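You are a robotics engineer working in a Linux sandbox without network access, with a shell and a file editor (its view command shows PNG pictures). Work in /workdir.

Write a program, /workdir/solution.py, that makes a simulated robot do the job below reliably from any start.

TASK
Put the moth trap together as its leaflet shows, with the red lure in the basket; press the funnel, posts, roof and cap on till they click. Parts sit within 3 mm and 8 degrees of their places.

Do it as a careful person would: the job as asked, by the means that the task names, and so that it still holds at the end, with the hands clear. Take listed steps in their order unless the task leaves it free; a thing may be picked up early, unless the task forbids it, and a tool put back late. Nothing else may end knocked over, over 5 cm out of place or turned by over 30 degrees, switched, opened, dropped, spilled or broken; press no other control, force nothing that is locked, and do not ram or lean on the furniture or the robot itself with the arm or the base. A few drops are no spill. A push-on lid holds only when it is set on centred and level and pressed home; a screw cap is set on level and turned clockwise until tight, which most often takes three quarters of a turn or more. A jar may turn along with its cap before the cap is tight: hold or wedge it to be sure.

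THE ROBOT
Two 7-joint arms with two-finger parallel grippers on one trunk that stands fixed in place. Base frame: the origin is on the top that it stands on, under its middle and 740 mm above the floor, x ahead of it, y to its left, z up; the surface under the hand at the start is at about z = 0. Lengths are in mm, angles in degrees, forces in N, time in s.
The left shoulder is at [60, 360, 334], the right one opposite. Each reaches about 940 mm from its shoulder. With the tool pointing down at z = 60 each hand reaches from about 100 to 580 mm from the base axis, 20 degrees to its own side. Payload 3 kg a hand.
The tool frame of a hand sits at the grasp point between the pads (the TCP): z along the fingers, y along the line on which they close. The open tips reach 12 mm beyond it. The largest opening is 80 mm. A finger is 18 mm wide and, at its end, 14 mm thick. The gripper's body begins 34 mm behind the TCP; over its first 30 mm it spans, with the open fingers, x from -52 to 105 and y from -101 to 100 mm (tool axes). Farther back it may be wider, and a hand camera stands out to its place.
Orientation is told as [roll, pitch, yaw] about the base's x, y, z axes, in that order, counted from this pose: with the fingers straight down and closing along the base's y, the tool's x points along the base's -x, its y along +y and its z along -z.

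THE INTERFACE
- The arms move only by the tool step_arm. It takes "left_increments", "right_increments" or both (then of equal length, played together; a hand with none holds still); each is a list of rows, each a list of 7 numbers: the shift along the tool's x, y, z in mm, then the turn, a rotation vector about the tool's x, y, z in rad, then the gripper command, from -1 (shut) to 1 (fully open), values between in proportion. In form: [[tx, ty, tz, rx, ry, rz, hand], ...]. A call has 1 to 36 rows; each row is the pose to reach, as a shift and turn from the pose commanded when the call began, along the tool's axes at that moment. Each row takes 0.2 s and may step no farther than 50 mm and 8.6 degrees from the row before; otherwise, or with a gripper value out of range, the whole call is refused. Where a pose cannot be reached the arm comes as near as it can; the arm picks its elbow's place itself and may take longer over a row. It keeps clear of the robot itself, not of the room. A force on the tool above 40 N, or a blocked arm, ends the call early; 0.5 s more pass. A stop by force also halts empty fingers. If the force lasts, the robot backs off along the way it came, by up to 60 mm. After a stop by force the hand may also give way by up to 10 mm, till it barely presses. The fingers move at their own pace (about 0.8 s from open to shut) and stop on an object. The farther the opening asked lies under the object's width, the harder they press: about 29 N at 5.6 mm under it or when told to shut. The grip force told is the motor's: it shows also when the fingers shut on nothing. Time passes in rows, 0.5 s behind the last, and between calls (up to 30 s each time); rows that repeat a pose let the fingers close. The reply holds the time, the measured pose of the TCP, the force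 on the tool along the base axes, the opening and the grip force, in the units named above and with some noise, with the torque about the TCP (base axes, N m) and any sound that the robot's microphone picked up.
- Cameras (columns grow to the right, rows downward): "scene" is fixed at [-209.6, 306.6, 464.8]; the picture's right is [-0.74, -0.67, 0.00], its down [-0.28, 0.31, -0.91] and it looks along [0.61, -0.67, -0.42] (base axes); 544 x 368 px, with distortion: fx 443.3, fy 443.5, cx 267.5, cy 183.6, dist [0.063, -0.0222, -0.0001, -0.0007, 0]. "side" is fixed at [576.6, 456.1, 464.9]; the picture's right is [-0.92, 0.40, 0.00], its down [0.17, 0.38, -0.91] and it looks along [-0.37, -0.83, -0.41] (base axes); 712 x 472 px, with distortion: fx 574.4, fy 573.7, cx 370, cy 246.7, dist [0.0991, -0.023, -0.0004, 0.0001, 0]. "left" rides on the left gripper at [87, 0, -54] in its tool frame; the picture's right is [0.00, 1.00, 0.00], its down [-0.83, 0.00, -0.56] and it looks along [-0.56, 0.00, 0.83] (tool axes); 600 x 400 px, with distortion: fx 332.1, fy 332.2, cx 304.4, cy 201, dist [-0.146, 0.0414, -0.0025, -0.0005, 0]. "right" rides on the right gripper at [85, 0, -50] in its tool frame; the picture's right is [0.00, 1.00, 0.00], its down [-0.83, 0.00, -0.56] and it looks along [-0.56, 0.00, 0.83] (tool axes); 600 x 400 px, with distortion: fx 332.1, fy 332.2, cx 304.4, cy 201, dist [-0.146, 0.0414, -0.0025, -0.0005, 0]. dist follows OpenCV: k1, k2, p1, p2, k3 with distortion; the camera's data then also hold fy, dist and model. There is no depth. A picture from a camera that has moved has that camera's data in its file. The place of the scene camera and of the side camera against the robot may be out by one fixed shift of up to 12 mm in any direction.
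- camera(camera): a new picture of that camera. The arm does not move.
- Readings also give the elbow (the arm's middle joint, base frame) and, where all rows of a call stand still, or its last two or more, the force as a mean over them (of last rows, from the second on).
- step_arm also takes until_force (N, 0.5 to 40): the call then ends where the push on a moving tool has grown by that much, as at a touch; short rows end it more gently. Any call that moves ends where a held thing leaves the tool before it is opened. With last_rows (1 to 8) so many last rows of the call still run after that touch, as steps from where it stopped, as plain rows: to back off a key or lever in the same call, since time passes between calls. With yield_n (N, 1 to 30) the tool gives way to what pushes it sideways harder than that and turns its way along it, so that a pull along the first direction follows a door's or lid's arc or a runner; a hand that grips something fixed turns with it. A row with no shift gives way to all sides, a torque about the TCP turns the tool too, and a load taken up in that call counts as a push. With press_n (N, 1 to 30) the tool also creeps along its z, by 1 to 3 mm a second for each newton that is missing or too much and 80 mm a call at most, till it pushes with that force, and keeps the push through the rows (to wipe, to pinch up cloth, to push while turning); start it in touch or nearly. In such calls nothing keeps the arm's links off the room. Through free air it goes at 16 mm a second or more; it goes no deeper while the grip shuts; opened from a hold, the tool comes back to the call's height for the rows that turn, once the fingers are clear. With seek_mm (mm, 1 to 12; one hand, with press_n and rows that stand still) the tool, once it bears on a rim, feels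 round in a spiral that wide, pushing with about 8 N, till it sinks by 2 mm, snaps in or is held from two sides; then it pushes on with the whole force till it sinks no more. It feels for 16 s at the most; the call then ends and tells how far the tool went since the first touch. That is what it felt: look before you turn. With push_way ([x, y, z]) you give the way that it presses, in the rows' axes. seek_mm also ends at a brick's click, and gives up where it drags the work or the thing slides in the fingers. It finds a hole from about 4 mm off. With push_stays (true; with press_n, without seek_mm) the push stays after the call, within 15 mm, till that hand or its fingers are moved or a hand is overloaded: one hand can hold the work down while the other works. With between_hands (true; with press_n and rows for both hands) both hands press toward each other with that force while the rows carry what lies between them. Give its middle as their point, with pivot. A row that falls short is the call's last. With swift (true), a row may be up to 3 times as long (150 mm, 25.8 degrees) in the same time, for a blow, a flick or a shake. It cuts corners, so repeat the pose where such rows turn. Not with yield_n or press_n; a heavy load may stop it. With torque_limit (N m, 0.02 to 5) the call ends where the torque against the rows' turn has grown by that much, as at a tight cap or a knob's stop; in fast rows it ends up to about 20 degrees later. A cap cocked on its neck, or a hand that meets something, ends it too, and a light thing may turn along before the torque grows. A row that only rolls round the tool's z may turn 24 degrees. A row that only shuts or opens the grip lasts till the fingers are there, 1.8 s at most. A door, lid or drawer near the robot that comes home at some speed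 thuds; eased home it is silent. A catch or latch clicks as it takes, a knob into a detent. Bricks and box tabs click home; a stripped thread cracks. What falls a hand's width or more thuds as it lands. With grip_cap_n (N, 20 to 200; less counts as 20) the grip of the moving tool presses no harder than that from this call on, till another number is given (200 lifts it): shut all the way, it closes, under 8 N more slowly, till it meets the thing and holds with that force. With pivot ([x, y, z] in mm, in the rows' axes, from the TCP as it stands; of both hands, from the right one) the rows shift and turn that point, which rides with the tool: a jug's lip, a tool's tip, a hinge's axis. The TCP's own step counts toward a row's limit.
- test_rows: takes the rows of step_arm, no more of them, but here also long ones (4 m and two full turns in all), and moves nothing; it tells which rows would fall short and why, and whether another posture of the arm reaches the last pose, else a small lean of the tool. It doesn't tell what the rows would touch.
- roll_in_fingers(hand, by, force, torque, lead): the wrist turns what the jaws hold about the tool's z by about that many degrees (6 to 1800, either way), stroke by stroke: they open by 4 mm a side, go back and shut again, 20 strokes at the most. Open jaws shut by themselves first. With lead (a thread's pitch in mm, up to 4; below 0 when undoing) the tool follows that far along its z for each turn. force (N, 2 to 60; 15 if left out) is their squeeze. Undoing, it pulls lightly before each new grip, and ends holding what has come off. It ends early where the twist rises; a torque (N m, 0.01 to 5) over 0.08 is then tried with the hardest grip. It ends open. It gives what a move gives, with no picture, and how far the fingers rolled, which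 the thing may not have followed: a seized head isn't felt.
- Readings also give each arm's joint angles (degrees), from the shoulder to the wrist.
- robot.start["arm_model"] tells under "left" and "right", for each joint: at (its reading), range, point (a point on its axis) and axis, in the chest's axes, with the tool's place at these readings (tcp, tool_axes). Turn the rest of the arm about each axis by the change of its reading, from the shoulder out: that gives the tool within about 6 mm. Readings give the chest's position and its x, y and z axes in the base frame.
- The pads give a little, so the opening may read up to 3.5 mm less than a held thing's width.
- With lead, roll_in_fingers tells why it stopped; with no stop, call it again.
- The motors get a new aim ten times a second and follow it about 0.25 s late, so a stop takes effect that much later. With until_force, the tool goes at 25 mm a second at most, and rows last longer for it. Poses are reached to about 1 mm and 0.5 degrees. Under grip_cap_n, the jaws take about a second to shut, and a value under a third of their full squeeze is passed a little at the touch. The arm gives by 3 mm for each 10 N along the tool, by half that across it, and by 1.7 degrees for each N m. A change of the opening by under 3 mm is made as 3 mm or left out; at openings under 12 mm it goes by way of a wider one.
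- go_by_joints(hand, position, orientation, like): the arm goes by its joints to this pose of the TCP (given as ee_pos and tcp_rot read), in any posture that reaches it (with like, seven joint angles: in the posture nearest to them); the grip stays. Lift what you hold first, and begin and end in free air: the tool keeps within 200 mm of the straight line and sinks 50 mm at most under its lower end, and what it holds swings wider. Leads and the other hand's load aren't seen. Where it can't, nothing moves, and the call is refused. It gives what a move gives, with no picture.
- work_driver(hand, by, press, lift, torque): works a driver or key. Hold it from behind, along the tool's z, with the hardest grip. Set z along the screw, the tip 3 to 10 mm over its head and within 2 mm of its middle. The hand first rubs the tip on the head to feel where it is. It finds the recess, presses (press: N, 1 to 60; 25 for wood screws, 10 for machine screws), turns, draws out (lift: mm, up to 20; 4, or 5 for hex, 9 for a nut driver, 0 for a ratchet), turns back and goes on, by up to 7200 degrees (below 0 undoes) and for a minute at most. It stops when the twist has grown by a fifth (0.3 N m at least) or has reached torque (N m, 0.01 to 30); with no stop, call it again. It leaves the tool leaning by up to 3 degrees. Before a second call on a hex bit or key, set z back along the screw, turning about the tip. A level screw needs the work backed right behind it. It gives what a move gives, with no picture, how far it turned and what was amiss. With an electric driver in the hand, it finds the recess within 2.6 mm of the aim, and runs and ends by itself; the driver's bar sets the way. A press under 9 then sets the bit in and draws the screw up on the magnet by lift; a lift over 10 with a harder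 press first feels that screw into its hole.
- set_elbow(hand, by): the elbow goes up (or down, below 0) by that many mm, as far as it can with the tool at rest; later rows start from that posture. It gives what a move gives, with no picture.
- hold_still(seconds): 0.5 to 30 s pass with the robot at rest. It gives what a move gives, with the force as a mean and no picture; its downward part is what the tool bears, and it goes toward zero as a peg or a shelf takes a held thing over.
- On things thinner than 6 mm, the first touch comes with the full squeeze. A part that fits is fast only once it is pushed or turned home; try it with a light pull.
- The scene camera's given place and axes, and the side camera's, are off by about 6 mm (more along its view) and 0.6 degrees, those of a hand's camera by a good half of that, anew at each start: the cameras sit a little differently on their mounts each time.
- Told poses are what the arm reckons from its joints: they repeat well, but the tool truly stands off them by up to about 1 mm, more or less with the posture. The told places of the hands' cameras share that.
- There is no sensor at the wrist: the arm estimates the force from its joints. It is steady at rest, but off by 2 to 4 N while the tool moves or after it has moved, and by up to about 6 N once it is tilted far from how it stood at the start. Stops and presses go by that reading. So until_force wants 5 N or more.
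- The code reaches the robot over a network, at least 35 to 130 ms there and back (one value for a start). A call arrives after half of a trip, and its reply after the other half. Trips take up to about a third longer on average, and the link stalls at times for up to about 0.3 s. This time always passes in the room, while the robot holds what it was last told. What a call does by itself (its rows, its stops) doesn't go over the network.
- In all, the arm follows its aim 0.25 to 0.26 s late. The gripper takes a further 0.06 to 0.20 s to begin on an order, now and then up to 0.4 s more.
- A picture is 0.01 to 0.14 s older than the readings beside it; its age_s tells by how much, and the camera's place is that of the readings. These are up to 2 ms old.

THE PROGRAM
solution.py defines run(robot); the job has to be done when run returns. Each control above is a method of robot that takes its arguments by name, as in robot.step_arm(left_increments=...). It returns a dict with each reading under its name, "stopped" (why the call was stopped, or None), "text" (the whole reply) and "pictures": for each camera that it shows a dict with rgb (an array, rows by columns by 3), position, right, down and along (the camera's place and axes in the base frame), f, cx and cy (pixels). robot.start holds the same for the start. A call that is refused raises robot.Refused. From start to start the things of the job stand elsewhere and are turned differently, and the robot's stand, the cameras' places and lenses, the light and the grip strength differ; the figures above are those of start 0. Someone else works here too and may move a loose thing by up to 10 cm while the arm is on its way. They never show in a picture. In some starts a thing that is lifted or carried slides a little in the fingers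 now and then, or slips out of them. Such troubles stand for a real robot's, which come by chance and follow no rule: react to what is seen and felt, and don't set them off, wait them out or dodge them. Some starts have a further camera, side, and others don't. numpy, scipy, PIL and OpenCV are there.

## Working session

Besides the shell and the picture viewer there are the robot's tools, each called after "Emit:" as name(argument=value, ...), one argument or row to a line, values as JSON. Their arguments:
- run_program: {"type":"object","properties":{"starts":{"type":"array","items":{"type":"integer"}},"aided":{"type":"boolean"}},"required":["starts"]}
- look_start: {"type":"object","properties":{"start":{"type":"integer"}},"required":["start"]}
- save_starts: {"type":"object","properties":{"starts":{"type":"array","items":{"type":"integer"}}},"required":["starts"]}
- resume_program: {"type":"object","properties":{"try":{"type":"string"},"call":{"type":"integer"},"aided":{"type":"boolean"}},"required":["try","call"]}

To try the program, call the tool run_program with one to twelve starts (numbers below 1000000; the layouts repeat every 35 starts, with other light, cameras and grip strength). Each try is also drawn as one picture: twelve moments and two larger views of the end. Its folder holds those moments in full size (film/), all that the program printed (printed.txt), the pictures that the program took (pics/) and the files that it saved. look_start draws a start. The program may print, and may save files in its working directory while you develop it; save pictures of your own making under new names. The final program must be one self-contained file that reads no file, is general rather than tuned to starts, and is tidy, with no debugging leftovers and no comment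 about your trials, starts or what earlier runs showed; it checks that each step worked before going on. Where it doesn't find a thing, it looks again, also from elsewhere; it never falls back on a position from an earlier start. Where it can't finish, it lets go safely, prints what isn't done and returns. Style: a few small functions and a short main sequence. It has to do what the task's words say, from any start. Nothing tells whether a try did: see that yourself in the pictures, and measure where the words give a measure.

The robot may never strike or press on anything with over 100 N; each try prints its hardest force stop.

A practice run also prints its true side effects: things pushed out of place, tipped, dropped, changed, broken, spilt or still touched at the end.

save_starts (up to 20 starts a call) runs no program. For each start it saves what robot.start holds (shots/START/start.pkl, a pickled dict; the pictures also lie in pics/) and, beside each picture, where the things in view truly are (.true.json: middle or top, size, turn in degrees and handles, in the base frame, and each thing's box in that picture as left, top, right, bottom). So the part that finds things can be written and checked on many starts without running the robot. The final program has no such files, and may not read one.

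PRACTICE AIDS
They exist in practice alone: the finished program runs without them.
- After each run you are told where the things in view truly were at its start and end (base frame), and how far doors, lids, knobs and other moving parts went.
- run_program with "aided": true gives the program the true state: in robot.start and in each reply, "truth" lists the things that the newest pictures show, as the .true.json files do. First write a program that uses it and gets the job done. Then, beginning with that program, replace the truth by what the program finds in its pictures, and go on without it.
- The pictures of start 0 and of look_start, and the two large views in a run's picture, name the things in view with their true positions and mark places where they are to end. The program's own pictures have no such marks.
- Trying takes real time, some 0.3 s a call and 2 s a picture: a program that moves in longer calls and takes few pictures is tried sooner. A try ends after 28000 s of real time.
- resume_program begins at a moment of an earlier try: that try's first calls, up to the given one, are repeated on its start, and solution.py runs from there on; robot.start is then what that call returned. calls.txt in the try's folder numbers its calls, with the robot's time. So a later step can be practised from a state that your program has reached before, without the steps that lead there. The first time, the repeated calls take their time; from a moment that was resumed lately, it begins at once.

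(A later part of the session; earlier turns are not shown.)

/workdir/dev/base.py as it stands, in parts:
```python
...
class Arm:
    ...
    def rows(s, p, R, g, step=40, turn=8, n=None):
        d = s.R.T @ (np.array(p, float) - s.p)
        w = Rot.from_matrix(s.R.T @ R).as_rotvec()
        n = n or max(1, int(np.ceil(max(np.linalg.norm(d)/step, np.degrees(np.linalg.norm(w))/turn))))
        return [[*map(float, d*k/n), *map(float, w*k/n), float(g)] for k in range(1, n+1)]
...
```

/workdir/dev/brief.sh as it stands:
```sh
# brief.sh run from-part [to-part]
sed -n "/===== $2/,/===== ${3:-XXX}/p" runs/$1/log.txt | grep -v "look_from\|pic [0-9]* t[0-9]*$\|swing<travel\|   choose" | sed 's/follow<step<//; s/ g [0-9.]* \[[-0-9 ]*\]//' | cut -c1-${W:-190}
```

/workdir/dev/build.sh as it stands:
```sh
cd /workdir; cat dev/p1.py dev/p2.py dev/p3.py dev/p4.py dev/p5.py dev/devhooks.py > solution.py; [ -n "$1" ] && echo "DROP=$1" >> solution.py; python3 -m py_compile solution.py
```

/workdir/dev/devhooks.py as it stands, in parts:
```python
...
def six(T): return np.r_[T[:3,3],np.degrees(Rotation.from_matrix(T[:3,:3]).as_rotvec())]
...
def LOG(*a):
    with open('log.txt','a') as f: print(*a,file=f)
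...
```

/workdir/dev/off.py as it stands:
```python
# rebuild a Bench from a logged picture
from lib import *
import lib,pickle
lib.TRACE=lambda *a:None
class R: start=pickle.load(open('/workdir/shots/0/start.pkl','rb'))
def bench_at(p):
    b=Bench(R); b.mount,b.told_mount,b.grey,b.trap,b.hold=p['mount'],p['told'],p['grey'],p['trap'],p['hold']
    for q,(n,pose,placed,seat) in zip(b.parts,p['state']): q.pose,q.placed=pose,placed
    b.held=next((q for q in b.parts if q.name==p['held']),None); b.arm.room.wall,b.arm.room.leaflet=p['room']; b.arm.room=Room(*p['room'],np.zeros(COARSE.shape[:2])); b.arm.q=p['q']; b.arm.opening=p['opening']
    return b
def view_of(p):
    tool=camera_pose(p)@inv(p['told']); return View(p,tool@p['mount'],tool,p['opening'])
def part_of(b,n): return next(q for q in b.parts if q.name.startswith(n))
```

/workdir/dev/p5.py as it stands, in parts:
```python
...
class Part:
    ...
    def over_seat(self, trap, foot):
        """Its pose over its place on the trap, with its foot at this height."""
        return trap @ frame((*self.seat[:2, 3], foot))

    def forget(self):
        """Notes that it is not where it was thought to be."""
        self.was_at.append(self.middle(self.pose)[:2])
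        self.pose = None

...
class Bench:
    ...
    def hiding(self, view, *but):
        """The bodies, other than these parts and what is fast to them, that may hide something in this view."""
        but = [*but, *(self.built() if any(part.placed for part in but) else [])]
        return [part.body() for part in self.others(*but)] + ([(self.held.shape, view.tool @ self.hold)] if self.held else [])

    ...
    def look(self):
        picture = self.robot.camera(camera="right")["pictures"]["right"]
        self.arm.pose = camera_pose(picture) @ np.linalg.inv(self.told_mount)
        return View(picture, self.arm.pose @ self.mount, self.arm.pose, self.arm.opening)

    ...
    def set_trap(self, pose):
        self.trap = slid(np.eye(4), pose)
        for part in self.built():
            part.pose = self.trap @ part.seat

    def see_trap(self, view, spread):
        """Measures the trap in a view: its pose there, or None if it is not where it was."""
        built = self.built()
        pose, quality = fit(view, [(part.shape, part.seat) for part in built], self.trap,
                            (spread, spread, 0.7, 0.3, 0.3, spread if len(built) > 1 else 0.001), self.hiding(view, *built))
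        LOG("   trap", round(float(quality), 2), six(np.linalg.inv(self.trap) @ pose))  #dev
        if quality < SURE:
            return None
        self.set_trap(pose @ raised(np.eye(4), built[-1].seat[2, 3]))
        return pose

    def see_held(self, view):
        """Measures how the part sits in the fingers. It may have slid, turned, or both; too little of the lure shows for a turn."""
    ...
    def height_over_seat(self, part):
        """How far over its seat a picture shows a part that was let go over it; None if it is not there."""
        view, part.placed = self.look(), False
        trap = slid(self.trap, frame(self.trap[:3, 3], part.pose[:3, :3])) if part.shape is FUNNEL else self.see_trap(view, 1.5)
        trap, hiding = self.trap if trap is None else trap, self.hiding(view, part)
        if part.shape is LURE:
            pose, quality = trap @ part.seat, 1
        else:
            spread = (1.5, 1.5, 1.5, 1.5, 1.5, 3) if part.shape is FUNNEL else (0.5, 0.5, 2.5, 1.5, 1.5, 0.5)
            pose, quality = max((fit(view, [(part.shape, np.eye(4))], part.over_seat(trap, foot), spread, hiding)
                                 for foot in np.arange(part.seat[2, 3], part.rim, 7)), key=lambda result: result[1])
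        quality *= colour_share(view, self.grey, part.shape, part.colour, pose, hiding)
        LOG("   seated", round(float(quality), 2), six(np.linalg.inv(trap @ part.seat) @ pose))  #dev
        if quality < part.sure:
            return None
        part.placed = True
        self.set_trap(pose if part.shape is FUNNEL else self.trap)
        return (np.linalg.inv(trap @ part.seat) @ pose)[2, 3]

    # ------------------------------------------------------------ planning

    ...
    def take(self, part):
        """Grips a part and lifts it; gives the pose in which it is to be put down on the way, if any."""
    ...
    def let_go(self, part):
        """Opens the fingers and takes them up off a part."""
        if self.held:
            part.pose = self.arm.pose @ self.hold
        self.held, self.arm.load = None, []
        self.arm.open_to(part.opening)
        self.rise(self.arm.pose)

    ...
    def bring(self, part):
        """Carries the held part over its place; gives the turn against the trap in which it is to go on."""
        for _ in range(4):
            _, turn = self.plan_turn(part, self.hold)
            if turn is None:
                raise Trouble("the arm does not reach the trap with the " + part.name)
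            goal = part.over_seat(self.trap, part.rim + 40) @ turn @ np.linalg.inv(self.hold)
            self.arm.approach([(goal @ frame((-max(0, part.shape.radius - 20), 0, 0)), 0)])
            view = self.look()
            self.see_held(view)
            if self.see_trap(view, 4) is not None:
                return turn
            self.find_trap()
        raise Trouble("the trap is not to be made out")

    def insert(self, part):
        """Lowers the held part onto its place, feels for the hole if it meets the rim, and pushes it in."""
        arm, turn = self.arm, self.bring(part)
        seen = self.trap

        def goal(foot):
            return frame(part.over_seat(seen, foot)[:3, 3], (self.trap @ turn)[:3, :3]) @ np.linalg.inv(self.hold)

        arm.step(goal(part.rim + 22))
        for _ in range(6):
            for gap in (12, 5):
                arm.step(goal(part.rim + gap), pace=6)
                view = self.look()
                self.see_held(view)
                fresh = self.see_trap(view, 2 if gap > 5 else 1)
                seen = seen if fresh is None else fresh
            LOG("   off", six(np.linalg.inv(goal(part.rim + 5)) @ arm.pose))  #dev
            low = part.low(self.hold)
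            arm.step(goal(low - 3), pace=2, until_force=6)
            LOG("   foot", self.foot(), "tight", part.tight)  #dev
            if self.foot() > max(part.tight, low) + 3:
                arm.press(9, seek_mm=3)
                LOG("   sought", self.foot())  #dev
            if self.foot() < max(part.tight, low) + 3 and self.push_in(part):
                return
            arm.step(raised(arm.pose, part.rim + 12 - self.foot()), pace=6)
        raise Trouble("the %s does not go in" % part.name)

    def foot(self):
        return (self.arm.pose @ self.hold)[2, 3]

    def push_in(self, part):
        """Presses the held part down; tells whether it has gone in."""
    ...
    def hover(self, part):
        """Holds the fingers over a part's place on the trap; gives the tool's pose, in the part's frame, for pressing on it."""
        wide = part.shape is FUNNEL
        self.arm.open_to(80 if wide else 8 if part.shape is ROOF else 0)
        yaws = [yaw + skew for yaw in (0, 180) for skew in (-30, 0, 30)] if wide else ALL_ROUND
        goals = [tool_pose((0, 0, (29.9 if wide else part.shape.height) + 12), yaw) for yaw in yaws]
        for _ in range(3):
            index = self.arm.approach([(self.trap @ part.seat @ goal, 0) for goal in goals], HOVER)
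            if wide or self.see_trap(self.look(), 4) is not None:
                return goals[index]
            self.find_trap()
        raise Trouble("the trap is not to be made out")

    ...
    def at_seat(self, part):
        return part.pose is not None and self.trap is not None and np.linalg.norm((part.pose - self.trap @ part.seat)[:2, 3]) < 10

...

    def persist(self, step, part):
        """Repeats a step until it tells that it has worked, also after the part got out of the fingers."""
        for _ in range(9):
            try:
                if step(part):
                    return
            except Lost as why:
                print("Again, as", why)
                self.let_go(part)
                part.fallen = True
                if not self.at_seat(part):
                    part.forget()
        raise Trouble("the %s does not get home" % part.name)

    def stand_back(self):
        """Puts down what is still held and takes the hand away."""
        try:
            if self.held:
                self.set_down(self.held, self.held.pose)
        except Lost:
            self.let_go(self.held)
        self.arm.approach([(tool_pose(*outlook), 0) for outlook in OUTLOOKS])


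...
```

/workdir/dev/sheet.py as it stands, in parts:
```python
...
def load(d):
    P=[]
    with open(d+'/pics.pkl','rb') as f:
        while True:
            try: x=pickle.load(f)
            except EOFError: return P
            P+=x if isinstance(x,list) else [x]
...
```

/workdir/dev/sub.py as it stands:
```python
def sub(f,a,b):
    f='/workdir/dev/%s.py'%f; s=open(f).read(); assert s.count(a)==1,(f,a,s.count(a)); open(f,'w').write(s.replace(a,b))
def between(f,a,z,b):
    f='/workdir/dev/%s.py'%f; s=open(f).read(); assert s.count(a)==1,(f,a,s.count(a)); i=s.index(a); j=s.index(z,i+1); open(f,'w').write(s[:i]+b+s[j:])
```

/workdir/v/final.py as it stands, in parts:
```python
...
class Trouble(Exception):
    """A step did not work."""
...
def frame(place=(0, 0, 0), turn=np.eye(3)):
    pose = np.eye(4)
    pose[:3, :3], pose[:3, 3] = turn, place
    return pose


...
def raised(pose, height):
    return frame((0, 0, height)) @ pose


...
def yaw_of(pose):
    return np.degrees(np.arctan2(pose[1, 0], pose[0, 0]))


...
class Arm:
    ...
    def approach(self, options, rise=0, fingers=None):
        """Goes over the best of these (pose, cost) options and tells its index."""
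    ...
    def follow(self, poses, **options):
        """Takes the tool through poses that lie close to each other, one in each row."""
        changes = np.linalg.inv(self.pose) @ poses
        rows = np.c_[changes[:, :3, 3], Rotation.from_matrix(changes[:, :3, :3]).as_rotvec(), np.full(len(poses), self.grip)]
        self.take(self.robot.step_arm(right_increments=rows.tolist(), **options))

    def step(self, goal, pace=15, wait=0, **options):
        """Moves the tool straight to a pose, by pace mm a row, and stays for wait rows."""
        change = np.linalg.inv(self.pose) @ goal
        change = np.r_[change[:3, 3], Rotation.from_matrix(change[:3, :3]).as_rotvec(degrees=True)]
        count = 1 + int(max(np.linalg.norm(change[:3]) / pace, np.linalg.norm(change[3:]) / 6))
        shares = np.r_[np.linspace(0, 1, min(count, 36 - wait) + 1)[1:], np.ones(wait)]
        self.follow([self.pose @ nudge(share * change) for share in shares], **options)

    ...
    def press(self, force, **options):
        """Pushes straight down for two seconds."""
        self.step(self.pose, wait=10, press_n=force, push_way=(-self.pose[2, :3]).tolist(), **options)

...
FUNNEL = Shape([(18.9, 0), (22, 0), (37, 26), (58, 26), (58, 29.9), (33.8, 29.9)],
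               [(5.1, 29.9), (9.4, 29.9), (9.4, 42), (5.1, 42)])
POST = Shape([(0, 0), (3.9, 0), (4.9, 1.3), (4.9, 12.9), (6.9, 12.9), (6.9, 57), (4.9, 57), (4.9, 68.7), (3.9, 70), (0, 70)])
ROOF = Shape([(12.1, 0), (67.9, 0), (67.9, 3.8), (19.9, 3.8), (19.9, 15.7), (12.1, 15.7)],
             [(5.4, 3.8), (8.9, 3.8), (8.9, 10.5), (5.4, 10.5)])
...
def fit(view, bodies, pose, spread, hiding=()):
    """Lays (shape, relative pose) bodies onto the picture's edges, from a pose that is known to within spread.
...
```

View /workdir/v/a.png

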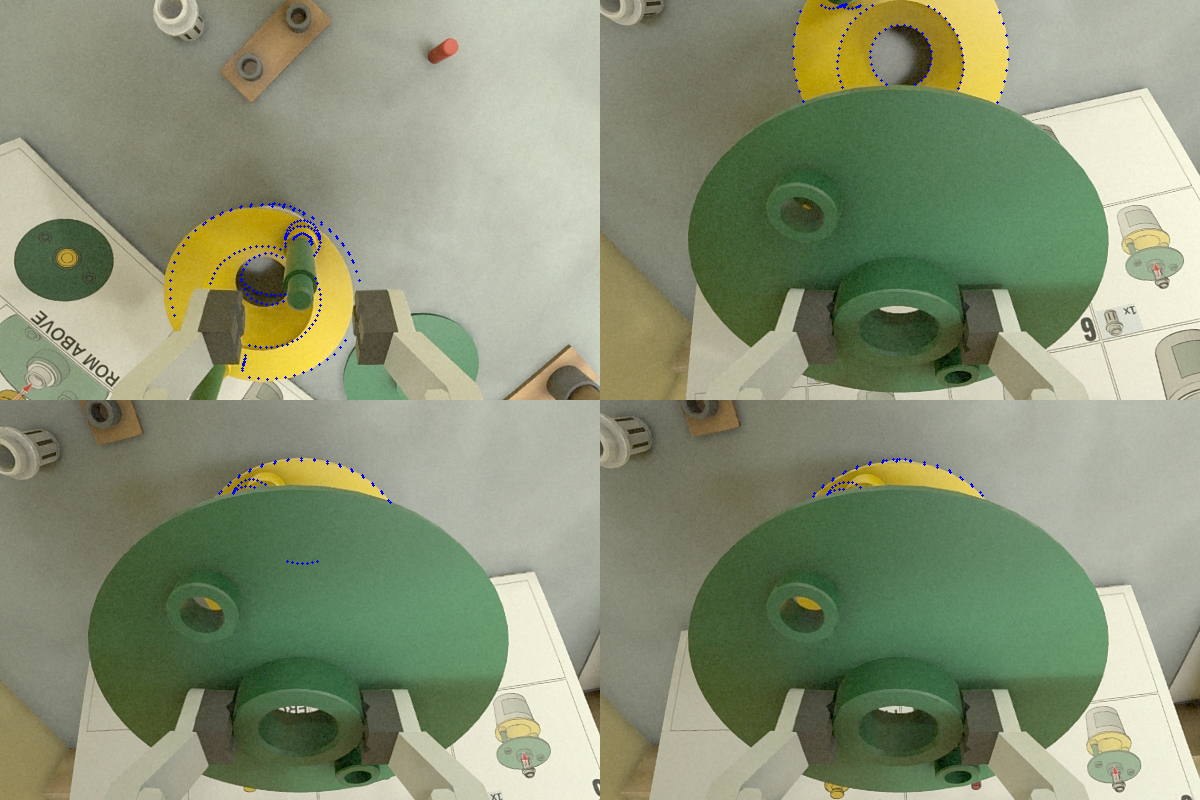

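```bash
cd /workdir/dev; cat > t26.py <<'E'
# trap yaw error (estimate before the picture - truth) around the roof step
from off import *
for r in sorted(glob.glob('/workdir/runs/'+sys.argv[1])):
    if not os.path.exists(r+'/pics.pkl'): continue
    P=load(r); out=[]
    for i,p in enumerate(P):
        placed=[s[0] for s in p['state'] if s[2]]
        if p['trap'] is None or 'funnel' not in placed or 'roof' in placed or not any(k in p['tag'] for k in ('bring','insert','height_over')): continue
        f=[t for t in p.get('truth') or [] if t['name']=='trap funnel']
        if f: out.append('%s%+.0f'%((p['held'] or '|')[0],(yaw_of(p['trap'])-f[0]['yaw']+90)%180-90))
    print(r[-12:],' '.join(out))
E
python3 t26.py "01[5-9]*"
```

```text
015_start124 |+0 f+0 f+0 f+0 |+0 s-0 s-0 s-0 |-0 r+0 r-2 r-2 |+0
015_start125 |+0 f+0 f+0 f+0 |-1 s-0 s-0 s-0 |-0 r+0 r+2 r-0 |+0
015_start126 |+0 f+0 f+0 f+0 |-0 s-0 s-0 s-0 |+1 r+2 r+1 r+1 |+1
015_start127 |-1 f-1 f-1 f-0 |+1 s-0 s-0 s+0 |-4 r-1 r-1 r+1 |-1
015_start128 |+0 f+0 f+0 f+0 |+6 s+6 s+1 s+1 |-1 r-1 r-1 r-1 |+0
015_start129 |-1 f-1 f-0 f-1 |-1 s-0 s-0 s-0 |+1 r+0 r-0 r-0 |-0
015_start130 |+0 f+0 f+0 f+0 |+0 s-0 s-0 s+0 |+0 r+0 r-0 r-0 |+0
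015_start131 |+0 f+0 f+0 f+0 |+0 s+0 s-0 s-0 |-0 r-2 r+0 r+1 |+0
016_start132 |-0 f-0 f-0 f-0 |+3 |-1 s-0 s-0 s-0 |-0 r-2 r-1 r-1 |-0
016_start133 |-1 f-1 f-0 f-0 |+1 s+0 s+0 s-0 |-0 r+0 r+2 r+0 |-0
016_start134 |-0 f-0 f-0 f-0 |-0 s+0 s+0 s+0 |+1 r-0 r+1 r+1 |-0
016_start135 |-0 f+0 f-0 f-0 |-0 s-1 s-0 s-0 |-0 r-0 r+0 r+0 |+0
016_start136 |-0 f-0 f+0 f+0 |-1 s+0 s-1 s-1 |-1 r-1 r-1 r-1 |-1
016_start137 
016_start138 |-1 f+0 f+0 f+0 |+2 s+1 s+0 s+0 |+0 r-1 r-0 r-0 |+0
016_start139 |+0 f+0 f+0 f+0 |-1 s-0 s-0 s+0 |-2 r-0 r-2 r-1 |-1
017_start140 |-0 f+1 f+0 f-0 |-0 s-0 s-0 s-0 |+0 r-1 r+1 r+1 |-0
017_start141 |+0 f+0 f-1 f-1 |+0 s-0 s-0 s+0 |+3 r+0 r+0 r+2 |+1
017_start142 |-0
017_start143 |-0 f+1 f+0 f+0 |+0 |+0 s+0 s-0 s+0 |+0 r+0 r-3 r+1 |-0
017_start144 |-1 f-1 f-0 f-1 |-1
017_start145 |+0 f-1 f-0 f-0 |+1 |+0 s+0 s+0 s+0 |+0 r+0 r+1 r+3 |+1
017_start146 |+0 f+0 f+0 f+0 |+0 s+0 s+0 s+0 |-1 r-0 r-1 r-0 |-1
017_start147 |+0 f+1 f+0 f+0 |-1 s-0 s+0 s+0 |+0 r-0 r-1 r-0 |+1
018_start148 |-1 f-1 f-0 f-0 |-0 s-1 s-0 s-1 |+3 r-0 r-0 r+1 |-0
018_start149 |-0 f+1 f+0 f+0 |-1 s-0 s-0 s-0 |-2 r-0 r+0 r+1 |-1
018_start150 |+0 f+0 f+0 f+0 |-1 s-0 s-1 s-1 |-0 r-2 r-3 r-5 r-2 r+0 |-1
018_start151 |+1 |+0 f+1 f+1 f+1 |-0 s+0 s-0 s-0 |-1 r-0 r+0 r+1 |+0
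018_start152 |+0 f-0 f-0 f-0 |-0 s+0 s+0 s+0 |-0 r-1 r-0 r+1 |+1
018_start153 |-0 f-0 f+0 f-0 |-0 s-0 s-0 s-0 |+0 r+4 r+4 r-1 |-0
018_start154 |-0 f+1 f+0 f+0 |+0 s+1 s+1 s+0 |-1 r+3 r-0 r-0 |-0
018_start155 |+0 f+0 f+0 f+0 |+0 s+0 s+0 s+0 |+1 r+3 r+1 r+0 |+2
018_start156 |-0 f-0 f-0 f-0 |-0 s+0 s+0 s+0 |+0 r-1 r+0 r+1 |+0
018_start157 |+0 f+0 f+0 f+0 |-1 s-0 s-1 s-0 |+0 r+4 r+0 r+0 |-1
018_start158 |-0 f-1 f-0 f-0 |-0 s-0 s-0 s-0 |+0 r+3 r+6 r+1 |-1
018_start159 |-0 f-0 f-0 f-0 |+1 s+0 s+0 s-0 |+0 r-1 r-3 r-1 |+0
019_start160 
019_start161 |-0 f-0 f-0 f-0 |-0 s-0 s-0 s-0 |-1 r-3 r-0 r-0 |-0
019_start162 |+0 f+0 f+1 f+0 |+1 s+1 s+0 s+1 |+1 r+0 r+1 r+2 |+0
019_start163 |+0 f+0 f+0 f+0 |-2 s+0 s-0 s-0 |+1 r-0 r+1 r-0 |-0
019_start164 |+0 f-0 f-0 f-0 |+1 s+0 s+1 s+0 |-2 r+0 r+1 r+1 |-0
019_start165 |-0 f-0 f-0 f+0 |+0 s-0 s-1 s-0 |+4 r+4 r+9 r+12 r+15 r+16 r+19 r+22 r+24 r+23 r+21 r+20 r+23 r+23
019_start166 
019_start167 |-1 f-1 f-1 f-1 |-1 s-1 s-0 s-0 |-0 r-1 r-1 r-2 |-0
```

```bash
cd /workdir/dev; python3 - <<'E'
from sub import *
sub('p5','''    def see_trap(self, view, spread):
        """Measures the trap in a view: its pose there, or None if it is not where it was."""
        built = self.built()
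        pose, quality = fit(view, [(part.shape, part.seat) for part in built], self.trap,
                            (spread, spread, 0.7, 0.3, 0.3, spread if len(built) > 1 else 0.001), self.hiding(view, *built))
''','''    def see_trap(self, view, spread=4, turn=4):
        """Measures the trap in a view: its pose there, or None if it is not where it was."""
        built = self.built()
        pose, quality = fit(view, [(part.shape, part.seat) for part in built], self.trap,
                            (spread, spread, 0.7, 0.3, 0.3, turn if built[1:] else 0.001), self.hiding(view, *built))
''')
sub('p5','''else self.see_trap(view, 1.5)
''','''else self.see_trap(view, 3)
''')
sub('p5','''        self.set_trap(pose if part.shape is FUNNEL else self.trap)
''','''        self.set_trap(pose if part.shape is FUNNEL else self.trap)
        if part.shape is POST:
            self.see_trap(view, 1.5, 2)
''')
sub('p5','''            self.arm.approach([(goal @ frame((-max(0, part.shape.radius - 20), 0, 0)), 0)])
''','''            aside = goal @ frame(({FUNNEL: -38, ROOF: -24}.get(part.shape, 0), 0, 0))
            self.arm.approach([(aside, 0), (goal, 40)])
''')
sub('p5','''        """Carries the held part over its place; gives the turn against the trap in which it is to go on."""''','''        """Carries the held part over the trap, where it lets the trap be seen; gives its turn against the trap."""''')
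sub('p5','if self.see_trap(view, 4) is not None:','if self.see_trap(view) is not None:')
sub('p5','self.see_trap(self.look(), 4) is not None','self.see_trap(self.look()) is not None')
between('p5','    def insert(self, part):','    def foot(self):','''    def line_up(self, part, turn):
        """Lowers the held part to just over the rim, looking on the way; gives the tool's pose with the foot at 0."""
        def goal():
            place = frame(part.over_seat(seen, 0)[:3, 3], (self.trap @ turn)[:3, :3])
            return place @ np.linalg.inv(self.hold)

        seen = self.trap
        self.arm.step(raised(goal(), part.rim + 22))
        for gap, spread in ((12, 2), (5, 1)):
            self.arm.step(raised(goal(), part.rim + gap), pace=6)
            view = self.look()
            self.see_held(view)
            fresh = self.see_trap(view, spread, 0.2 if part.shape is ROOF else spread)
            seen = seen if fresh is None else fresh
        return goal()

    def insert(self, part):
        """Lowers the held part onto its place, feels for the hole if it meets the rim, and pushes it in."""
        arm = self.arm
        for _ in range(4):
            goal = self.line_up(part, self.bring(part))
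            LOG("   off", six(np.linalg.inv(raised(goal, part.rim + 5)) @ arm.pose))  #dev
            low = part.low(self.hold)
            arm.step(raised(goal, low - 3), pace=2, until_force=6)
            LOG("   foot", self.foot(), "tight", part.tight)  #dev
            if self.foot() > max(part.tight, low) + 3:
                arm.press(9, seek_mm=3)
                LOG("   sought", self.foot())  #dev
            if self.foot() < max(part.tight, low) + 3 and self.push_in(part):
                return
            arm.step(raised(arm.pose, part.rim + 40 - self.foot()), pace=6)
        raise Trouble("the %s does not go in" % part.name)

''')
between('p5','    def persist(self, step, part):','    def stand_back(self):','''    def persist(self, step, part):
        """Repeats a step until it tells that it has worked, and starts it afresh after a slip or a setback."""
        setbacks = 0
        for _ in range(10):
            try:
                if step(part):
                    return
            except Trouble as why:
                setbacks += not isinstance(why, Lost)
                if setbacks > 2:
                    raise
                print("Again, as", why)
                if isinstance(why, Lost):
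                    self.let_go(part)
                else:
                    self.stand_back()
                part.fallen = True
                if part.pose is not None and not self.at_seat(part):
                    part.forget()
        raise Trouble("the %s does not get home" % part.name)

''')
sub('p2','''        self.take(self.robot.step_arm(right_increments=rows.tolist(), **options))
''','''        try:
            self.take(self.robot.step_arm(right_increments=rows.tolist(), **options))
        except self.robot.Refused as why:
            raise Trouble("a move was refused") from why
''')
E
grep -n "over_seat(seen" p5.py
```

```text
524:            place = frame(part.over_seat(seen, 0)[:3, 3], (self.trap @ turn)[:3, :3])
```

```bash
cd /workdir/dev; python3 - <<'E'
from sub import *
sub('p5',"gives the tool's pose with the foot at 0.","gives the tool's pose at the rim.")
sub('p5',"part.over_seat(seen, 0)[:3, 3]","part.over_seat(seen, part.rim)[:3, 3]")
sub('p5',"raised(goal(), part.rim + 22)","raised(goal(), 22)")
sub('p5',"raised(goal(), part.rim + gap)","raised(goal(), gap)")
sub('p5',"raised(goal, part.rim + 5)","raised(goal, 5)")
sub('p5',"raised(goal, low - 3)","raised(goal, low - 3 - part.rim)")
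E
cd ..; sh dev/build.sh "['bucket','funnel','roof','first post','second post','basket','red lure','cap']"
```

```text
(no output)
```

Emit:
run_program(
  starts=[165,166,168,169,170,171,172,173,174,175],
  aided=true,
)

```text
start 165: the program ran to its end; ended at 718 s after 483 calls; force stops 0; side effects: none; picture: runs/020_start165/film.png
truly, at the start (base frame, mm): trap bucket middle [323.0, -263.0, 43.0], turned -80.0 degrees; lure basket middle [350.0, -410.0, 22.0], turned -132.0 degrees; red lure middle [227.0, -256.0, 16.0], turned -108.0 degrees; trap funnel middle [235.0, -71.0, 22.0], turned 125.0 degrees; roof post middle [288.0, -350.0, 39.0], turned -90.0 degrees; roof post middle [340.0, -350.0, 39.0], turned -90.0 degrees; trap roof middle [434.0, -49.0, 9.0], turned -89.0 degrees; basket cap middle [187.0, -324.0, 13.0], turned 41.0 degrees; leaflet middle [615.0, -250.0, 133.0], turned -90.0 degrees; cracked barrel middle [329.0, 85.0, 58.0], turned -90.0 degrees; leaflet middle [613.0, 270.0, 133.0], turned -90.0 degrees; dosing cup middle [354.0, 270.0, 185.0], turned -90.0 degrees; lock ring middle [354.0, 270.0, 159.0], turned -90.0 degrees
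truly, at the end (base frame, mm): trap bucket middle [438.0, -232.0, 43.0], turned -75.0 degrees; lure basket middle [439.0, -232.0, 155.0], turned -128.0 degrees; red lure middle [438.0, -232.0, 154.0], turned -106.0 degrees; trap funnel middle [438.0, -232.0, 81.0], turned 5.0 degrees; roof post middle [484.0, -228.0, 124.0], turned -112.0 degrees; roof post middle [392.0, -236.0, 124.0], turned -71.0 degrees; trap roof middle [438.0, -232.0, 155.0], turned -175.0 degrees; basket cap middle [187.0, -324.0, 13.0], turned 41.0 degrees; dosing cup middle [354.0, 270.0, 185.0], turned -90.0 degrees; lock ring middle [354.0, 270.0, 159.0], turned -90.0 degrees; leaflet middle [615.0, -250.0, 133.0], turned -90.0 degrees; hand sprayer middle [354.0, 269.0, 79.0], turned -90.0 degrees
Again, as dropped for practice
Again, as the fingers do not get round the cap
Again, as the fingers do not get round the cap
Not done, as the fingers do not get round the cap. Still to go on: cap.

start 166: the program ran to its end; ended at 330 s after 226 calls; force stops 0; side effects: none; picture: runs/020_start166/film.png
truly, at the start (base frame, mm): trap bucket middle [266.0, -340.0, 43.0], turned 161.0 degrees; lure basket middle [193.0, -145.0, 22.0], turned -103.0 degrees; red lure middle [277.0, -189.0, 16.0], turned -103.0 degrees; trap funnel middle [186.0, 1.0, 22.0], turned 82.0 degrees; roof post middle [288.0, -250.0, 39.0], turned -90.0 degrees; roof post middle [340.0, -250.0, 39.0], turned -90.0 degrees; trap roof middle [430.0, -48.0, 9.0], turned -89.0 degrees; basket cap middle [439.0, -289.0, 13.0], turned 65.0 degrees; leaflet middle [615.0, -150.0, 133.0], turned -90.0 degrees; cracked barrel middle [329.0, 185.0, 58.0], turned -90.0 degrees
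truly, at the end (base frame, mm): trap bucket middle [383.0, -396.0, 43.0], turned 143.0 degrees; lure basket middle [384.0, -396.0, 155.0], turned -164.0 degrees; red lure middle [384.0, -398.0, 154.0], turned -146.0 degrees; trap funnel middle [383.0, -396.0, 81.0], turned -1.0 degrees; roof post middle [337.0, -395.0, 124.0], turned -40.0 degrees; roof post middle [429.0, -397.0, 124.0], turned -92.0 degrees; trap roof middle [383.0, -396.0, 155.0], turned 179.0 degrees; basket cap middle [384.0, -396.0, 180.0], turned 4.0 degrees; hand sprayer middle [354.0, 369.0, 79.0], turned -90.0 degrees; leaflet middle [615.0, -150.0, 133.0], turned -90.0 degrees; leaflet middle [613.0, 370.0, 133.0], turned -90.0 degrees
Again, as dropped for practice
The trap is together.

start 168: the program ran to its end; ended at 538 s after 304 calls; force stops 0; side effects: none; picture: runs/020_start168/film.png
truly, at the start (base frame, mm): trap bucket middle [430.0, -243.0, 43.0], turned 106.0 degrees; lure basket middle [417.0, -440.0, 22.0], turned 63.0 degrees; red lure middle [147.0, -222.0, 16.0], turned -168.0 degrees; trap funnel middle [270.0, -168.0, 22.0], turned 114.0 degrees; roof post middle [288.0, -300.0, 39.0], turned -90.0 degrees; roof post middle [340.0, -300.0, 39.0], turned -90.0 degrees; trap roof middle [238.0, 12.0, 9.0], turned -90.0 degrees; basket cap middle [345.0, -447.0, 13.0], turned -128.0 degrees; leaflet middle [613.0, -209.0, 133.0], turned -89.0 degrees; cracked barrel middle [329.0, 135.0, 58.0], turned -90.0 degrees
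truly, at the end (base frame, mm): trap bucket middle [469.0, -34.0, 47.0], turned 54.0 degrees; lure basket middle [417.0, -440.0, 22.0], turned 63.0 degrees; red lure middle [147.0, -222.0, 16.0], turned -168.0 degrees; trap funnel middle [270.0, -168.0, 22.0], turned 114.0 degrees; roof post middle [288.0, -300.0, 39.0], turned -90.0 degrees; roof post middle [340.0, -300.0, 39.0], turned -90.0 degrees; trap roof middle [238.0, 12.0, 9.0], turned -90.0 degrees; basket cap middle [345.0, -447.0, 13.0], turned -128.0 degrees; dosing cup middle [354.0, 320.0, 185.0], turned -90.0 degrees; lock ring middle [354.0, 320.0, 159.0], turned -90.0 degrees; leaflet middle [620.0, -210.0, 133.0], turned -91.0 degrees; hand sprayer middle [354.0, 319.0, 79.0], turned -90.0 degrees
Again, as the part slipped out of the fingers
Again, as the fingers do not get round the bucket
Again, as the bucket is nowhere to be seen
Not done, as the bucket is nowhere to be seen. Still to go on: bucket, funnel, first post, second post, roof, basket, red lure, cap.

start 169: the program ran to its end; ended at 440 s after 289 calls; force stops 0; side effects: none; picture: runs/020_start169/film.png
truly, at the start (base frame, mm): trap bucket middle [336.0, -383.0, 43.0], turned -16.0 degrees; lure basket middle [226.0, -195.0, 22.0], turned 150.0 degrees; red lure middle [115.0, -246.0, 16.0], turned -39.0 degrees; trap funnel middle [181.0, 49.0, 22.0], turned -91.0 degrees; roof post middle [288.0, -250.0, 39.0], turned -90.0 degrees; roof post middle [340.0, -250.0, 39.0], turned -90.0 degrees; trap roof middle [403.0, -48.0, 9.0], turned -74.0 degrees; basket cap middle [407.0, -228.0, 13.0], turned 72.0 degrees; leaflet middle [615.0, -150.0, 133.0], turned -90.0 degrees
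truly, at the end (base frame, mm): trap bucket middle [418.0, -376.0, 43.0], turned 23.0 degrees; lure basket middle [419.0, -376.0, 155.0], turned 121.0 degrees; red lure middle [418.0, -377.0, 154.0], turned -40.0 degrees; trap funnel middle [418.0, -376.0, 81.0], turned -166.0 degrees; roof post middle [374.0, -387.0, 124.0], turned -78.0 degrees; roof post middle [463.0, -364.0, 124.0], turned -78.0 degrees; trap roof middle [418.0, -376.0, 155.0], turned -166.0 degrees; basket cap middle [419.0, -376.0, 180.0], turned 88.0 degrees; leaflet middle [615.0, -150.0, 133.0], turned -90.0 degrees; leaflet middle [613.0, 370.0, 133.0], turned -90.0 degrees
Again, as dropped for practice
Again, as the fingers do not get round the red lure
The trap is together.

start 170: the program ran to its end; ended at 335 s after 229 calls; force stops 0; side effects: none; picture: runs/020_start170/film.png
truly, at the start (base frame, mm): trap bucket middle [329.0, -145.0, 43.0], turned -89.0 degrees; lure basket middle [234.0, -219.0, 22.0], turned 106.0 degrees; red lure middle [437.0, -227.0, 16.0], turned -126.0 degrees; trap funnel middle [213.0, 60.0, 22.0], turned 163.0 degrees; roof post middle [288.0, -250.0, 39.0], turned -90.0 degrees; roof post middle [340.0, -250.0, 39.0], turned -90.0 degrees; trap roof middle [416.0, 18.0, 9.0], turned -95.0 degrees; basket cap middle [352.0, -357.0, 13.0], turned 60.0 degrees; leaflet middle [615.0, -181.0, 133.0], turned -90.0 degrees; cracked barrel middle [329.0, 185.0, 58.0], turned -90.0 degrees; dosing cup middle [354.0, 370.0, 185.0], turned -90.0 degrees; leaflet middle [613.0, 370.0, 133.0], turned -90.0 degrees; lock ring middle [354.0, 370.0, 159.0], turned -90.0 degrees
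truly, at the end (base frame, mm): trap bucket middle [201.0, -69.0, 43.0], turned -74.0 degrees; lure basket middle [202.0, -69.0, 155.0], turned 151.0 degrees; red lure middle [201.0, -70.0, 154.0], turned -86.0 degrees; trap funnel middle [201.0, -69.0, 81.0], turned 46.0 degrees; roof post middle [233.0, -36.0, 124.0], turned -43.0 degrees; roof post middle [170.0, -103.0, 124.0], turned -43.0 degrees; trap roof middle [201.0, -69.0, 155.0], turned -134.0 degrees; basket cap middle [202.0, -69.0, 180.0], turned 123.0 degrees; dosing cup middle [354.0, 370.0, 185.0], turned -90.0 degrees; lock ring middle [354.0, 370.0, 159.0], turned -90.0 degrees; leaflet middle [615.0, -181.0, 133.0], turned -90.0 degrees; hand sprayer middle [354.0, 369.0, 79.0], turned -90.0 degrees; leaflet middle [613.0, 370.0, 133.0], turned -90.0 degrees
Again, as dropped for practice
The trap is together.

start 171: the program ran to its end; ended at 354 s after 231 calls; force stops 0; side effects: none; picture: runs/020_start171/film.png
truly, at the start (base frame, mm): trap bucket middle [231.0, -206.0, 43.0], turned 7.0 degrees; lure basket middle [134.0, -200.0, 22.0], turned -145.0 degrees; red lure middle [338.0, -363.0, 16.0], turned 169.0 degrees; trap funnel middle [159.0, -22.0, 22.0], turned -30.0 degrees; roof post middle [238.0, -350.0, 39.0], turned -90.0 degrees; roof post middle [290.0, -350.0, 39.0], turned -90.0 degrees; trap roof middle [376.0, -92.0, 9.0], turned -90.0 degrees; basket cap middle [403.0, -318.0, 13.0], turned 43.0 degrees; leaflet middle [565.0, -250.0, 133.0], turned -90.0 degrees; leaflet middle [563.0, 270.0, 133.0], turned -90.0 degrees
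truly, at the end (base frame, mm): trap bucket middle [350.0, -495.0, 43.0], turned -25.0 degrees; lure basket middle [351.0, -495.0, 155.0], turned -125.0 degrees; red lure middle [351.0, -494.0, 154.0], turned 131.0 degrees; trap funnel middle [350.0, -495.0, 81.0], turned -42.0 degrees; roof post middle [316.0, -464.0, 124.0], turned -139.0 degrees; roof post middle [385.0, -526.0, 124.0], turned 161.0 degrees; trap roof middle [350.0, -495.0, 155.0], turned 138.0 degrees; basket cap middle [351.0, -495.0, 180.0], turned -13.0 degrees; dosing cup middle [304.0, 270.0, 185.0], turned -90.0 degrees; leaflet middle [565.0, -250.0, 133.0], turned -90.0 degrees; lock ring middle [304.0, 270.0, 159.0], turned -90.0 degrees; hand sprayer middle [304.0, 269.0, 79.0], turned -90.0 degrees; leaflet middle [563.0, 270.0, 133.0], turned -90.0 degrees
Again, as dropped for practice
The trap is together.

start 172: the program ran to its end; ended at 353 s after 236 calls; force stops 0; side effects: none; picture: runs/020_start172/film.png
truly, at the start (base frame, mm): trap bucket middle [396.0, -216.0, 43.0], turned 179.0 degrees; lure basket middle [193.0, -407.0, 22.0], turned 150.0 degrees; red lure middle [233.0, -269.0, 16.0], turned 47.0 degrees; trap funnel middle [23.0, -148.0, 22.0], turned -99.0 degrees; roof post middle [238.0, -300.0, 39.0], turned -90.0 degrees; roof post middle [290.0, -300.0, 39.0], turned -90.0 degrees; trap roof middle [333.0, -43.0, 9.0], turned -64.0 degrees; basket cap middle [250.0, -214.0, 13.0], turned -123.0 degrees; leaflet middle [565.0, -200.0, 133.0], turned -90.0 degrees; cracked barrel middle [279.0, 135.0, 58.0], turned -90.0 degrees; leaflet middle [563.0, 320.0, 133.0], turned -90.0 degrees
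truly, at the end (base frame, mm): trap bucket middle [200.0, 5.0, 43.0], turned -152.0 degrees; lure basket middle [201.0, 5.0, 155.0], turned 146.0 degrees; red lure middle [201.0, 5.0, 154.0], turned -14.0 degrees; trap funnel middle [200.0, 5.0, 81.0], turned -137.0 degrees; roof post middle [234.0, 36.0, 124.0], turned -37.0 degrees; roof post middle [166.0, -27.0, 124.0], turned -4.0 degrees; trap roof middle [200.0, 5.0, 155.0], turned -137.0 degrees; basket cap middle [201.0, 5.0, 180.0], turned -78.0 degrees; dosing cup middle [304.0, 320.0, 185.0], turned -90.0 degrees; leaflet middle [565.0, -200.0, 133.0], turned -90.0 degrees; lock ring middle [304.0, 320.0, 159.0], turned -90.0 degrees; hand sprayer middle [304.0, 319.0, 79.0], turned -90.0 degrees; leaflet middle [563.0, 320.0, 133.0], turned -90.0 degrees
Again, as dropped for practice
The trap is together.

start 173: the program ran to its end; ended at 489 s after 345 calls; force stops 0; side effects: none; picture: runs/020_start173/film.png
truly, at the start (base frame, mm): trap bucket middle [351.0, -148.0, 43.0], turned -90.0 degrees; lure basket middle [201.0, -267.0, 22.0], turned 151.0 degrees; red lure middle [391.0, -301.0, 16.0], turned 108.0 degrees; trap funnel middle [201.0, -64.0, 22.0], turned -22.0 degrees; roof post middle [288.0, -250.0, 39.0], turned -90.0 degrees; roof post middle [340.0, -250.0, 39.0], turned -90.0 degrees; trap roof middle [371.0, 73.0, 9.0], turned -95.0 degrees; basket cap middle [393.0, -345.0, 13.0], turned 105.0 degrees; leaflet middle [615.0, -150.0, 133.0], turned -90.0 degrees; leaflet middle [613.0, 370.0, 133.0], turned -90.0 degrees; cracked barrel middle [329.0, 185.0, 58.0], turned -90.0 degrees
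truly, at the end (base frame, mm): trap bucket middle [399.0, -104.0, 43.0], turned -59.0 degrees; lure basket middle [142.0, -283.0, 22.0], turned 60.0 degrees; red lure middle [391.0, -301.0, 16.0], turned 108.0 degrees; trap funnel middle [399.0, -104.0, 81.0], turned -152.0 degrees; roof post middle [359.0, -126.0, 124.0], turned 34.0 degrees; roof post middle [440.0, -82.0, 124.0], turned -66.0 degrees; trap roof middle [399.0, -104.0, 155.0], turned -151.0 degrees; basket cap middle [393.0, -345.0, 13.0], turned 105.0 degrees; dosing cup middle [354.0, 370.0, 185.0], turned -90.0 degrees; lock ring middle [354.0, 370.0, 159.0], turned -90.0 degrees; leaflet middle [615.0, -150.0, 133.0], turned -90.0 degrees; hand sprayer middle [354.0, 369.0, 79.0], turned -90.0 degrees; leaflet middle [613.0, 370.0, 133.0], turned -90.0 degrees
Again, as the part slipped out of the fingers
Again, as dropped for practice
Again, as the fingers do not get round the basket
Again, as the fingers do not get round the basket
Not done, as the arm was stopped on its way. Still to go on: basket, red lure, cap.

start 174: the program ran to its end; ended at 358 s after 237 calls; force stops 0; side effects: none; picture: runs/020_start174/film.png
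truly, at the start (base frame, mm): trap bucket middle [342.0, -211.0, 43.0], turned -11.0 degrees; lure basket middle [271.0, -110.0, 22.0], turned -99.0 degrees; red lure middle [246.0, -335.0, 16.0], turned -39.0 degrees; trap funnel middle [155.0, -46.0, 22.0], turned -82.0 degrees; roof post middle [238.0, -300.0, 39.0], turned -90.0 degrees; roof post middle [290.0, -300.0, 39.0], turned -90.0 degrees; trap roof middle [384.0, -50.0, 9.0], turned -90.0 degrees; basket cap middle [400.0, -351.0, 13.0], turned 67.0 degrees; leaflet middle [565.0, -200.0, 133.0], turned -90.0 degrees
truly, at the end (base frame, mm): trap bucket middle [383.0, -187.0, 43.0], turned -16.0 degrees; lure basket middle [383.0, -187.0, 155.0], turned -72.0 degrees; red lure middle [383.0, -187.0, 154.0], turned -6.0 degrees; trap funnel middle [383.0, -187.0, 81.0], turned -150.0 degrees; roof post middle [343.0, -211.0, 124.0], turned -111.0 degrees; roof post middle [422.0, -164.0, 124.0], turned -101.0 degrees; trap roof middle [383.0, -187.0, 155.0], turned 30.0 degrees; basket cap middle [383.0, -187.0, 180.0], turned 98.0 degrees; dosing cup middle [304.0, 320.0, 185.0], turned -90.0 degrees; leaflet middle [565.0, -200.0, 133.0], turned -90.0 degrees; hand sprayer middle [304.0, 319.0, 79.0], turned -90.0 degrees; leaflet middle [563.0, 320.0, 133.0], turned -90.0 degrees
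Again, as dropped for practice
The trap is together.

start 175: the program ran to its end; ended at 327 s after 224 calls; force stops 0; side effects: none; picture: runs/020_start175/film.png
truly, at the start (base frame, mm): trap bucket middle [241.0, -199.0, 43.0], turned 17.0 degrees; lure basket middle [350.0, -177.0, 22.0], turned 113.0 degrees; red lure middle [376.0, -252.0, 16.0], turned -115.0 degrees; trap funnel middle [265.0, -11.0, 22.0], turned 19.0 degrees; roof post middle [288.0, -300.0, 39.0], turned -90.0 degrees; roof post middle [340.0, -300.0, 39.0], turned -90.0 degrees; trap roof middle [427.0, -47.0, 9.0], turned -94.0 degrees; basket cap middle [464.0, -365.0, 13.0], turned 59.0 degrees; leaflet middle [615.0, -200.0, 133.0], turned -90.0 degrees; cracked barrel middle [329.0, 135.0, 58.0], turned -90.0 degrees; leaflet middle [613.0, 320.0, 133.0], turned -90.0 degrees; dosing cup middle [354.0, 320.0, 185.0], turned -90.0 degrees
truly, at the end (base frame, mm): trap bucket middle [373.0, -439.0, 43.0], turned -29.0 degrees; lure basket middle [374.0, -440.0, 155.0], turned 64.0 degrees; red lure middle [373.0, -439.0, 154.0], turned -116.0 degrees; trap funnel middle [373.0, -439.0, 81.0], turned -1.0 degrees; roof post middle [419.0, -440.0, 124.0], turned -137.0 degrees; roof post middle [327.0, -439.0, 124.0], turned 177.0 degrees; trap roof middle [373.0, -439.0, 155.0], turned 179.0 degrees; basket cap middle [374.0, -440.0, 180.0], turned 63.0 degrees; dosing cup middle [354.0, 320.0, 185.0], turned -90.0 degrees; lock ring middle [354.0, 320.0, 159.0], turned -90.0 degrees; leaflet middle [615.0, -200.0, 133.0], turned -90.0 degrees
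Again, as dropped for practice
The trap is together.
```

```bash
cd /workdir; sed -n '/===== cap/,$p' runs/020_start165/log.txt | grep -v "look_from\|pic [0-9]* t[0-9]*$" | sed 's/follow<step<//' | cut -c1-220 | head -36; echo; grep "spot cap" runs/020_start165/log.txt | head -1
```

```text
===== cap
   381.2 open_to [ 438.2 -229.2  242.1] [-0.8 48.3 81.4] F [-0.7  0.6 -2.7] o 52.4 g 0.0 [ 37   2  -2 133 -34  84 -31]
   plan 48.0 [  1.6   1.6  17.2 -18.8  45.4  42.3] [ 30.   3.  -0. 172. -16.  53.  -2.] False
   384.4 swing<travel<reach_round [ 223.6 -164.8  131.1] [-13.1  32.8  30.6] F [ 0.4 -0.6 -4.5] o 52.4 g 0.2 [ 34  -5  17 158   0  62  16]
   refused [ 30.   3.  -0. 172. -16.  53.  -2.] [26.4]
   387.8 follow<swing<travel [ 187.9 -318.5   68.2] [-0.5 47.6 46.1] F [-0.4  3.7 -1.1] o 52.4 g 0.1 [ 23   3   7 171 -15  54  -1] right hand out of reach, approached as far as the arm can: row 14 (row 14: the arm would 
     pic 78 t471 first post d=[ 0.4 -2.1 -0.1] tilt 180/0
   close cap 0.76 [ 2.4  0.5  0.   0.   0.  -0.1]
   389.4 close_in [ 187.1 -319.8   57.3] [-0.5 47.9 46.4] F [ 0.3  1.7 -0.1] o 52.4 g 0.1 [ 23   6   7 171 -17  51   0] right hand out of reach, approached as far as the arm can: row 4 (row 4: the arm would meet the robo
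   391.0 rise [ 187.3 -319.9   67.3] [-0.5 47.8 46.5] F [ 3.3  2.9 -2.5] o 52.4 g 0.2 [ -5   4  34 171 -18  54   1]
   plan 49.0 [   0.6    0.2   16.1  -17.3   -2.3 -164.2] [ -8.  13.  32. 164. 161. -17.  25.] False
   394.8 swing<travel<reach_round [ 211.7 -151.9   56.7] [  3.7  29.  -13.8] F [ 0.  -1.6 -0.8] o 52.4 g 0.0 [  0   5  46 168  50  31  12]
   397.2 swing<travel<reach_round [ 219.3 -132.9   64.3] [  1.2  19.4 -80.1] F [ 0.9  0.5 -2.4] o 52.4 g 0.1 [  8   5  53 165 120   8  21]
   refused [ -8.  13.  32. 164. 161. -17.  25.] [23.7]
   401.3 follow<swing<travel [ 203.  -310.8   61.3] [  -1.1   -7.4 -153.1] F [ 2.1  0.6 -2.6] o 52.4 g 0.0 [-16  13  48 166 146 -15  38] right hand out of reach, approached as far as the arm can: row 17 (row 17: the arm 
     pic 79 t481 first post d=[ 0.4 -2.1 -0.1] tilt 180/0
   close cap 0.59 [ 0.  -0.5  0.   0.   0.  -0.2]
   402.3 close_in [ 203.  -310.6   61.3] [  -1.1   -7.4 -153.5] F [ 1.4  0.6 -2.8] o 52.4 g 0.0 [-16  13  48 166 146 -15  38] right hand out of reach, approached as far as the arm can: row 1 (row 1: the arm would meet th
   403.0 rise [ 202.8 -311.1   66.1] [  -1.1   -7.4 -153.5] F [ 0.5  1.2 -2.4] o 52.4 g 0.0 [-20  13  51 166 149 -16  35]
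   plan 55.0 [   0.4    0.4   16.1  -14.1   -5.9 -134.4] [ 21.  11.  11. 165. 161. -16.   4.] False
   refused [ 21.  11.  11. 165. 161. -16.   4.] [4.7]
   405.4 follow<swing<travel [ 202.8 -310.8   65.8] [  -1.1   -7.4 -153.5] F [ 1.   0.8 -2.6] o 52.4 g 0.0 [-20  13  50 166 148 -16  35] right hand out of reach, approached as far as the arm can: row 2 (row 2: the arm wo
     pic 80 t487 first post d=[ 0.4 -2.1 -0.1] tilt 180/0
   close cap 0.6 [-0.2  0.1  0.   0.   0.  -0.2]
   406.4 close_in [ 202.8 -310.8   65.8] [  -1.1   -7.4 -153.5] F [ 1.   0.8 -2.6] o 52.4 g 0.1 [-20  13  50 166 148 -16  35] right hand out of reach, approached as far as the arm can: row 1 (row 1: the arm would meet th
   plan 57.0 [   0.6    0.2   16.1  -17.3   -2.3 -164.2] [  42.   13.  -32.  164. -161.  -17.  -26.] False
   409.8 swing<travel<reach_round [ 234.8 -163.3   61.1] [  -2.     9.8 -105.4] F [-0.7 -1.9 -2.7] o 52.4 g 0.1 [  6  12  51 160 132  -6  29]
   412.5 swing<travel<reach_round [265.5 -68.5  60.2] [10.3 -1.9 -3. ] F [-0.7 -3.3 -2.5] o 52.4 g 0.0 [ 28  13  35 163  51  -6  14]
   415.1 swing<travel<reach_round [290.3 -44.7  69.1] [  0.3 -14.5  71.5] F [ 2.4 -2.1 -2.4] o 52.4 g 0.0 [ 26  13  24 164  -3  -9 -20]
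   418.2 swing<travel<reach_round [ 231.7 -147.1   57.8] [ -6.4  -8.3 146.6] F [ 0.3  0.1 -3.7] o 52.4 g 0.0 [  36   13  -11  163 -102  -13  -18]
   refused [  42.   13.  -32.  164. -161.  -17.  -26.] [23.4]
   421.6 follow<swing<travel [ 192.  -286.5   61.3] [  -0.7  -10.1 -173.1] F [ 0.5  0.1 -0.8] o 52.4 g 0.2 [  44   14  -32  164 -148  -17  -26] right hand out of reach, approached as far as the arm can: row 14 (row 14: t
     pic 81 t498 first post d=[ 0.4 -2.1 -0.1] tilt 180/0
   close cap 0.6 [-0.   0.   0.   0.   0.   0.4]
   422.6 close_in [ 191.6 -287.5   61.1] [  -0.7  -10.1 -172.7] F [-1.   0.7 -0.6] o 52.4 g 0.0 [  44   14  -32  164 -148  -17  -27] right hand out of reach, approached as far as the arm can: row 1 (row 1: the arm would 
   423.4 rise [ 192.  -287.4   65.2] [  -0.7  -10.1 -172.7] F [-0.9  1.3 -1.9] o 52.4 g 0.0 [  46   13  -33  164 -150  -17  -24]

   spot cap 6 [(0.54, 184, -324, 12, 0)]
```

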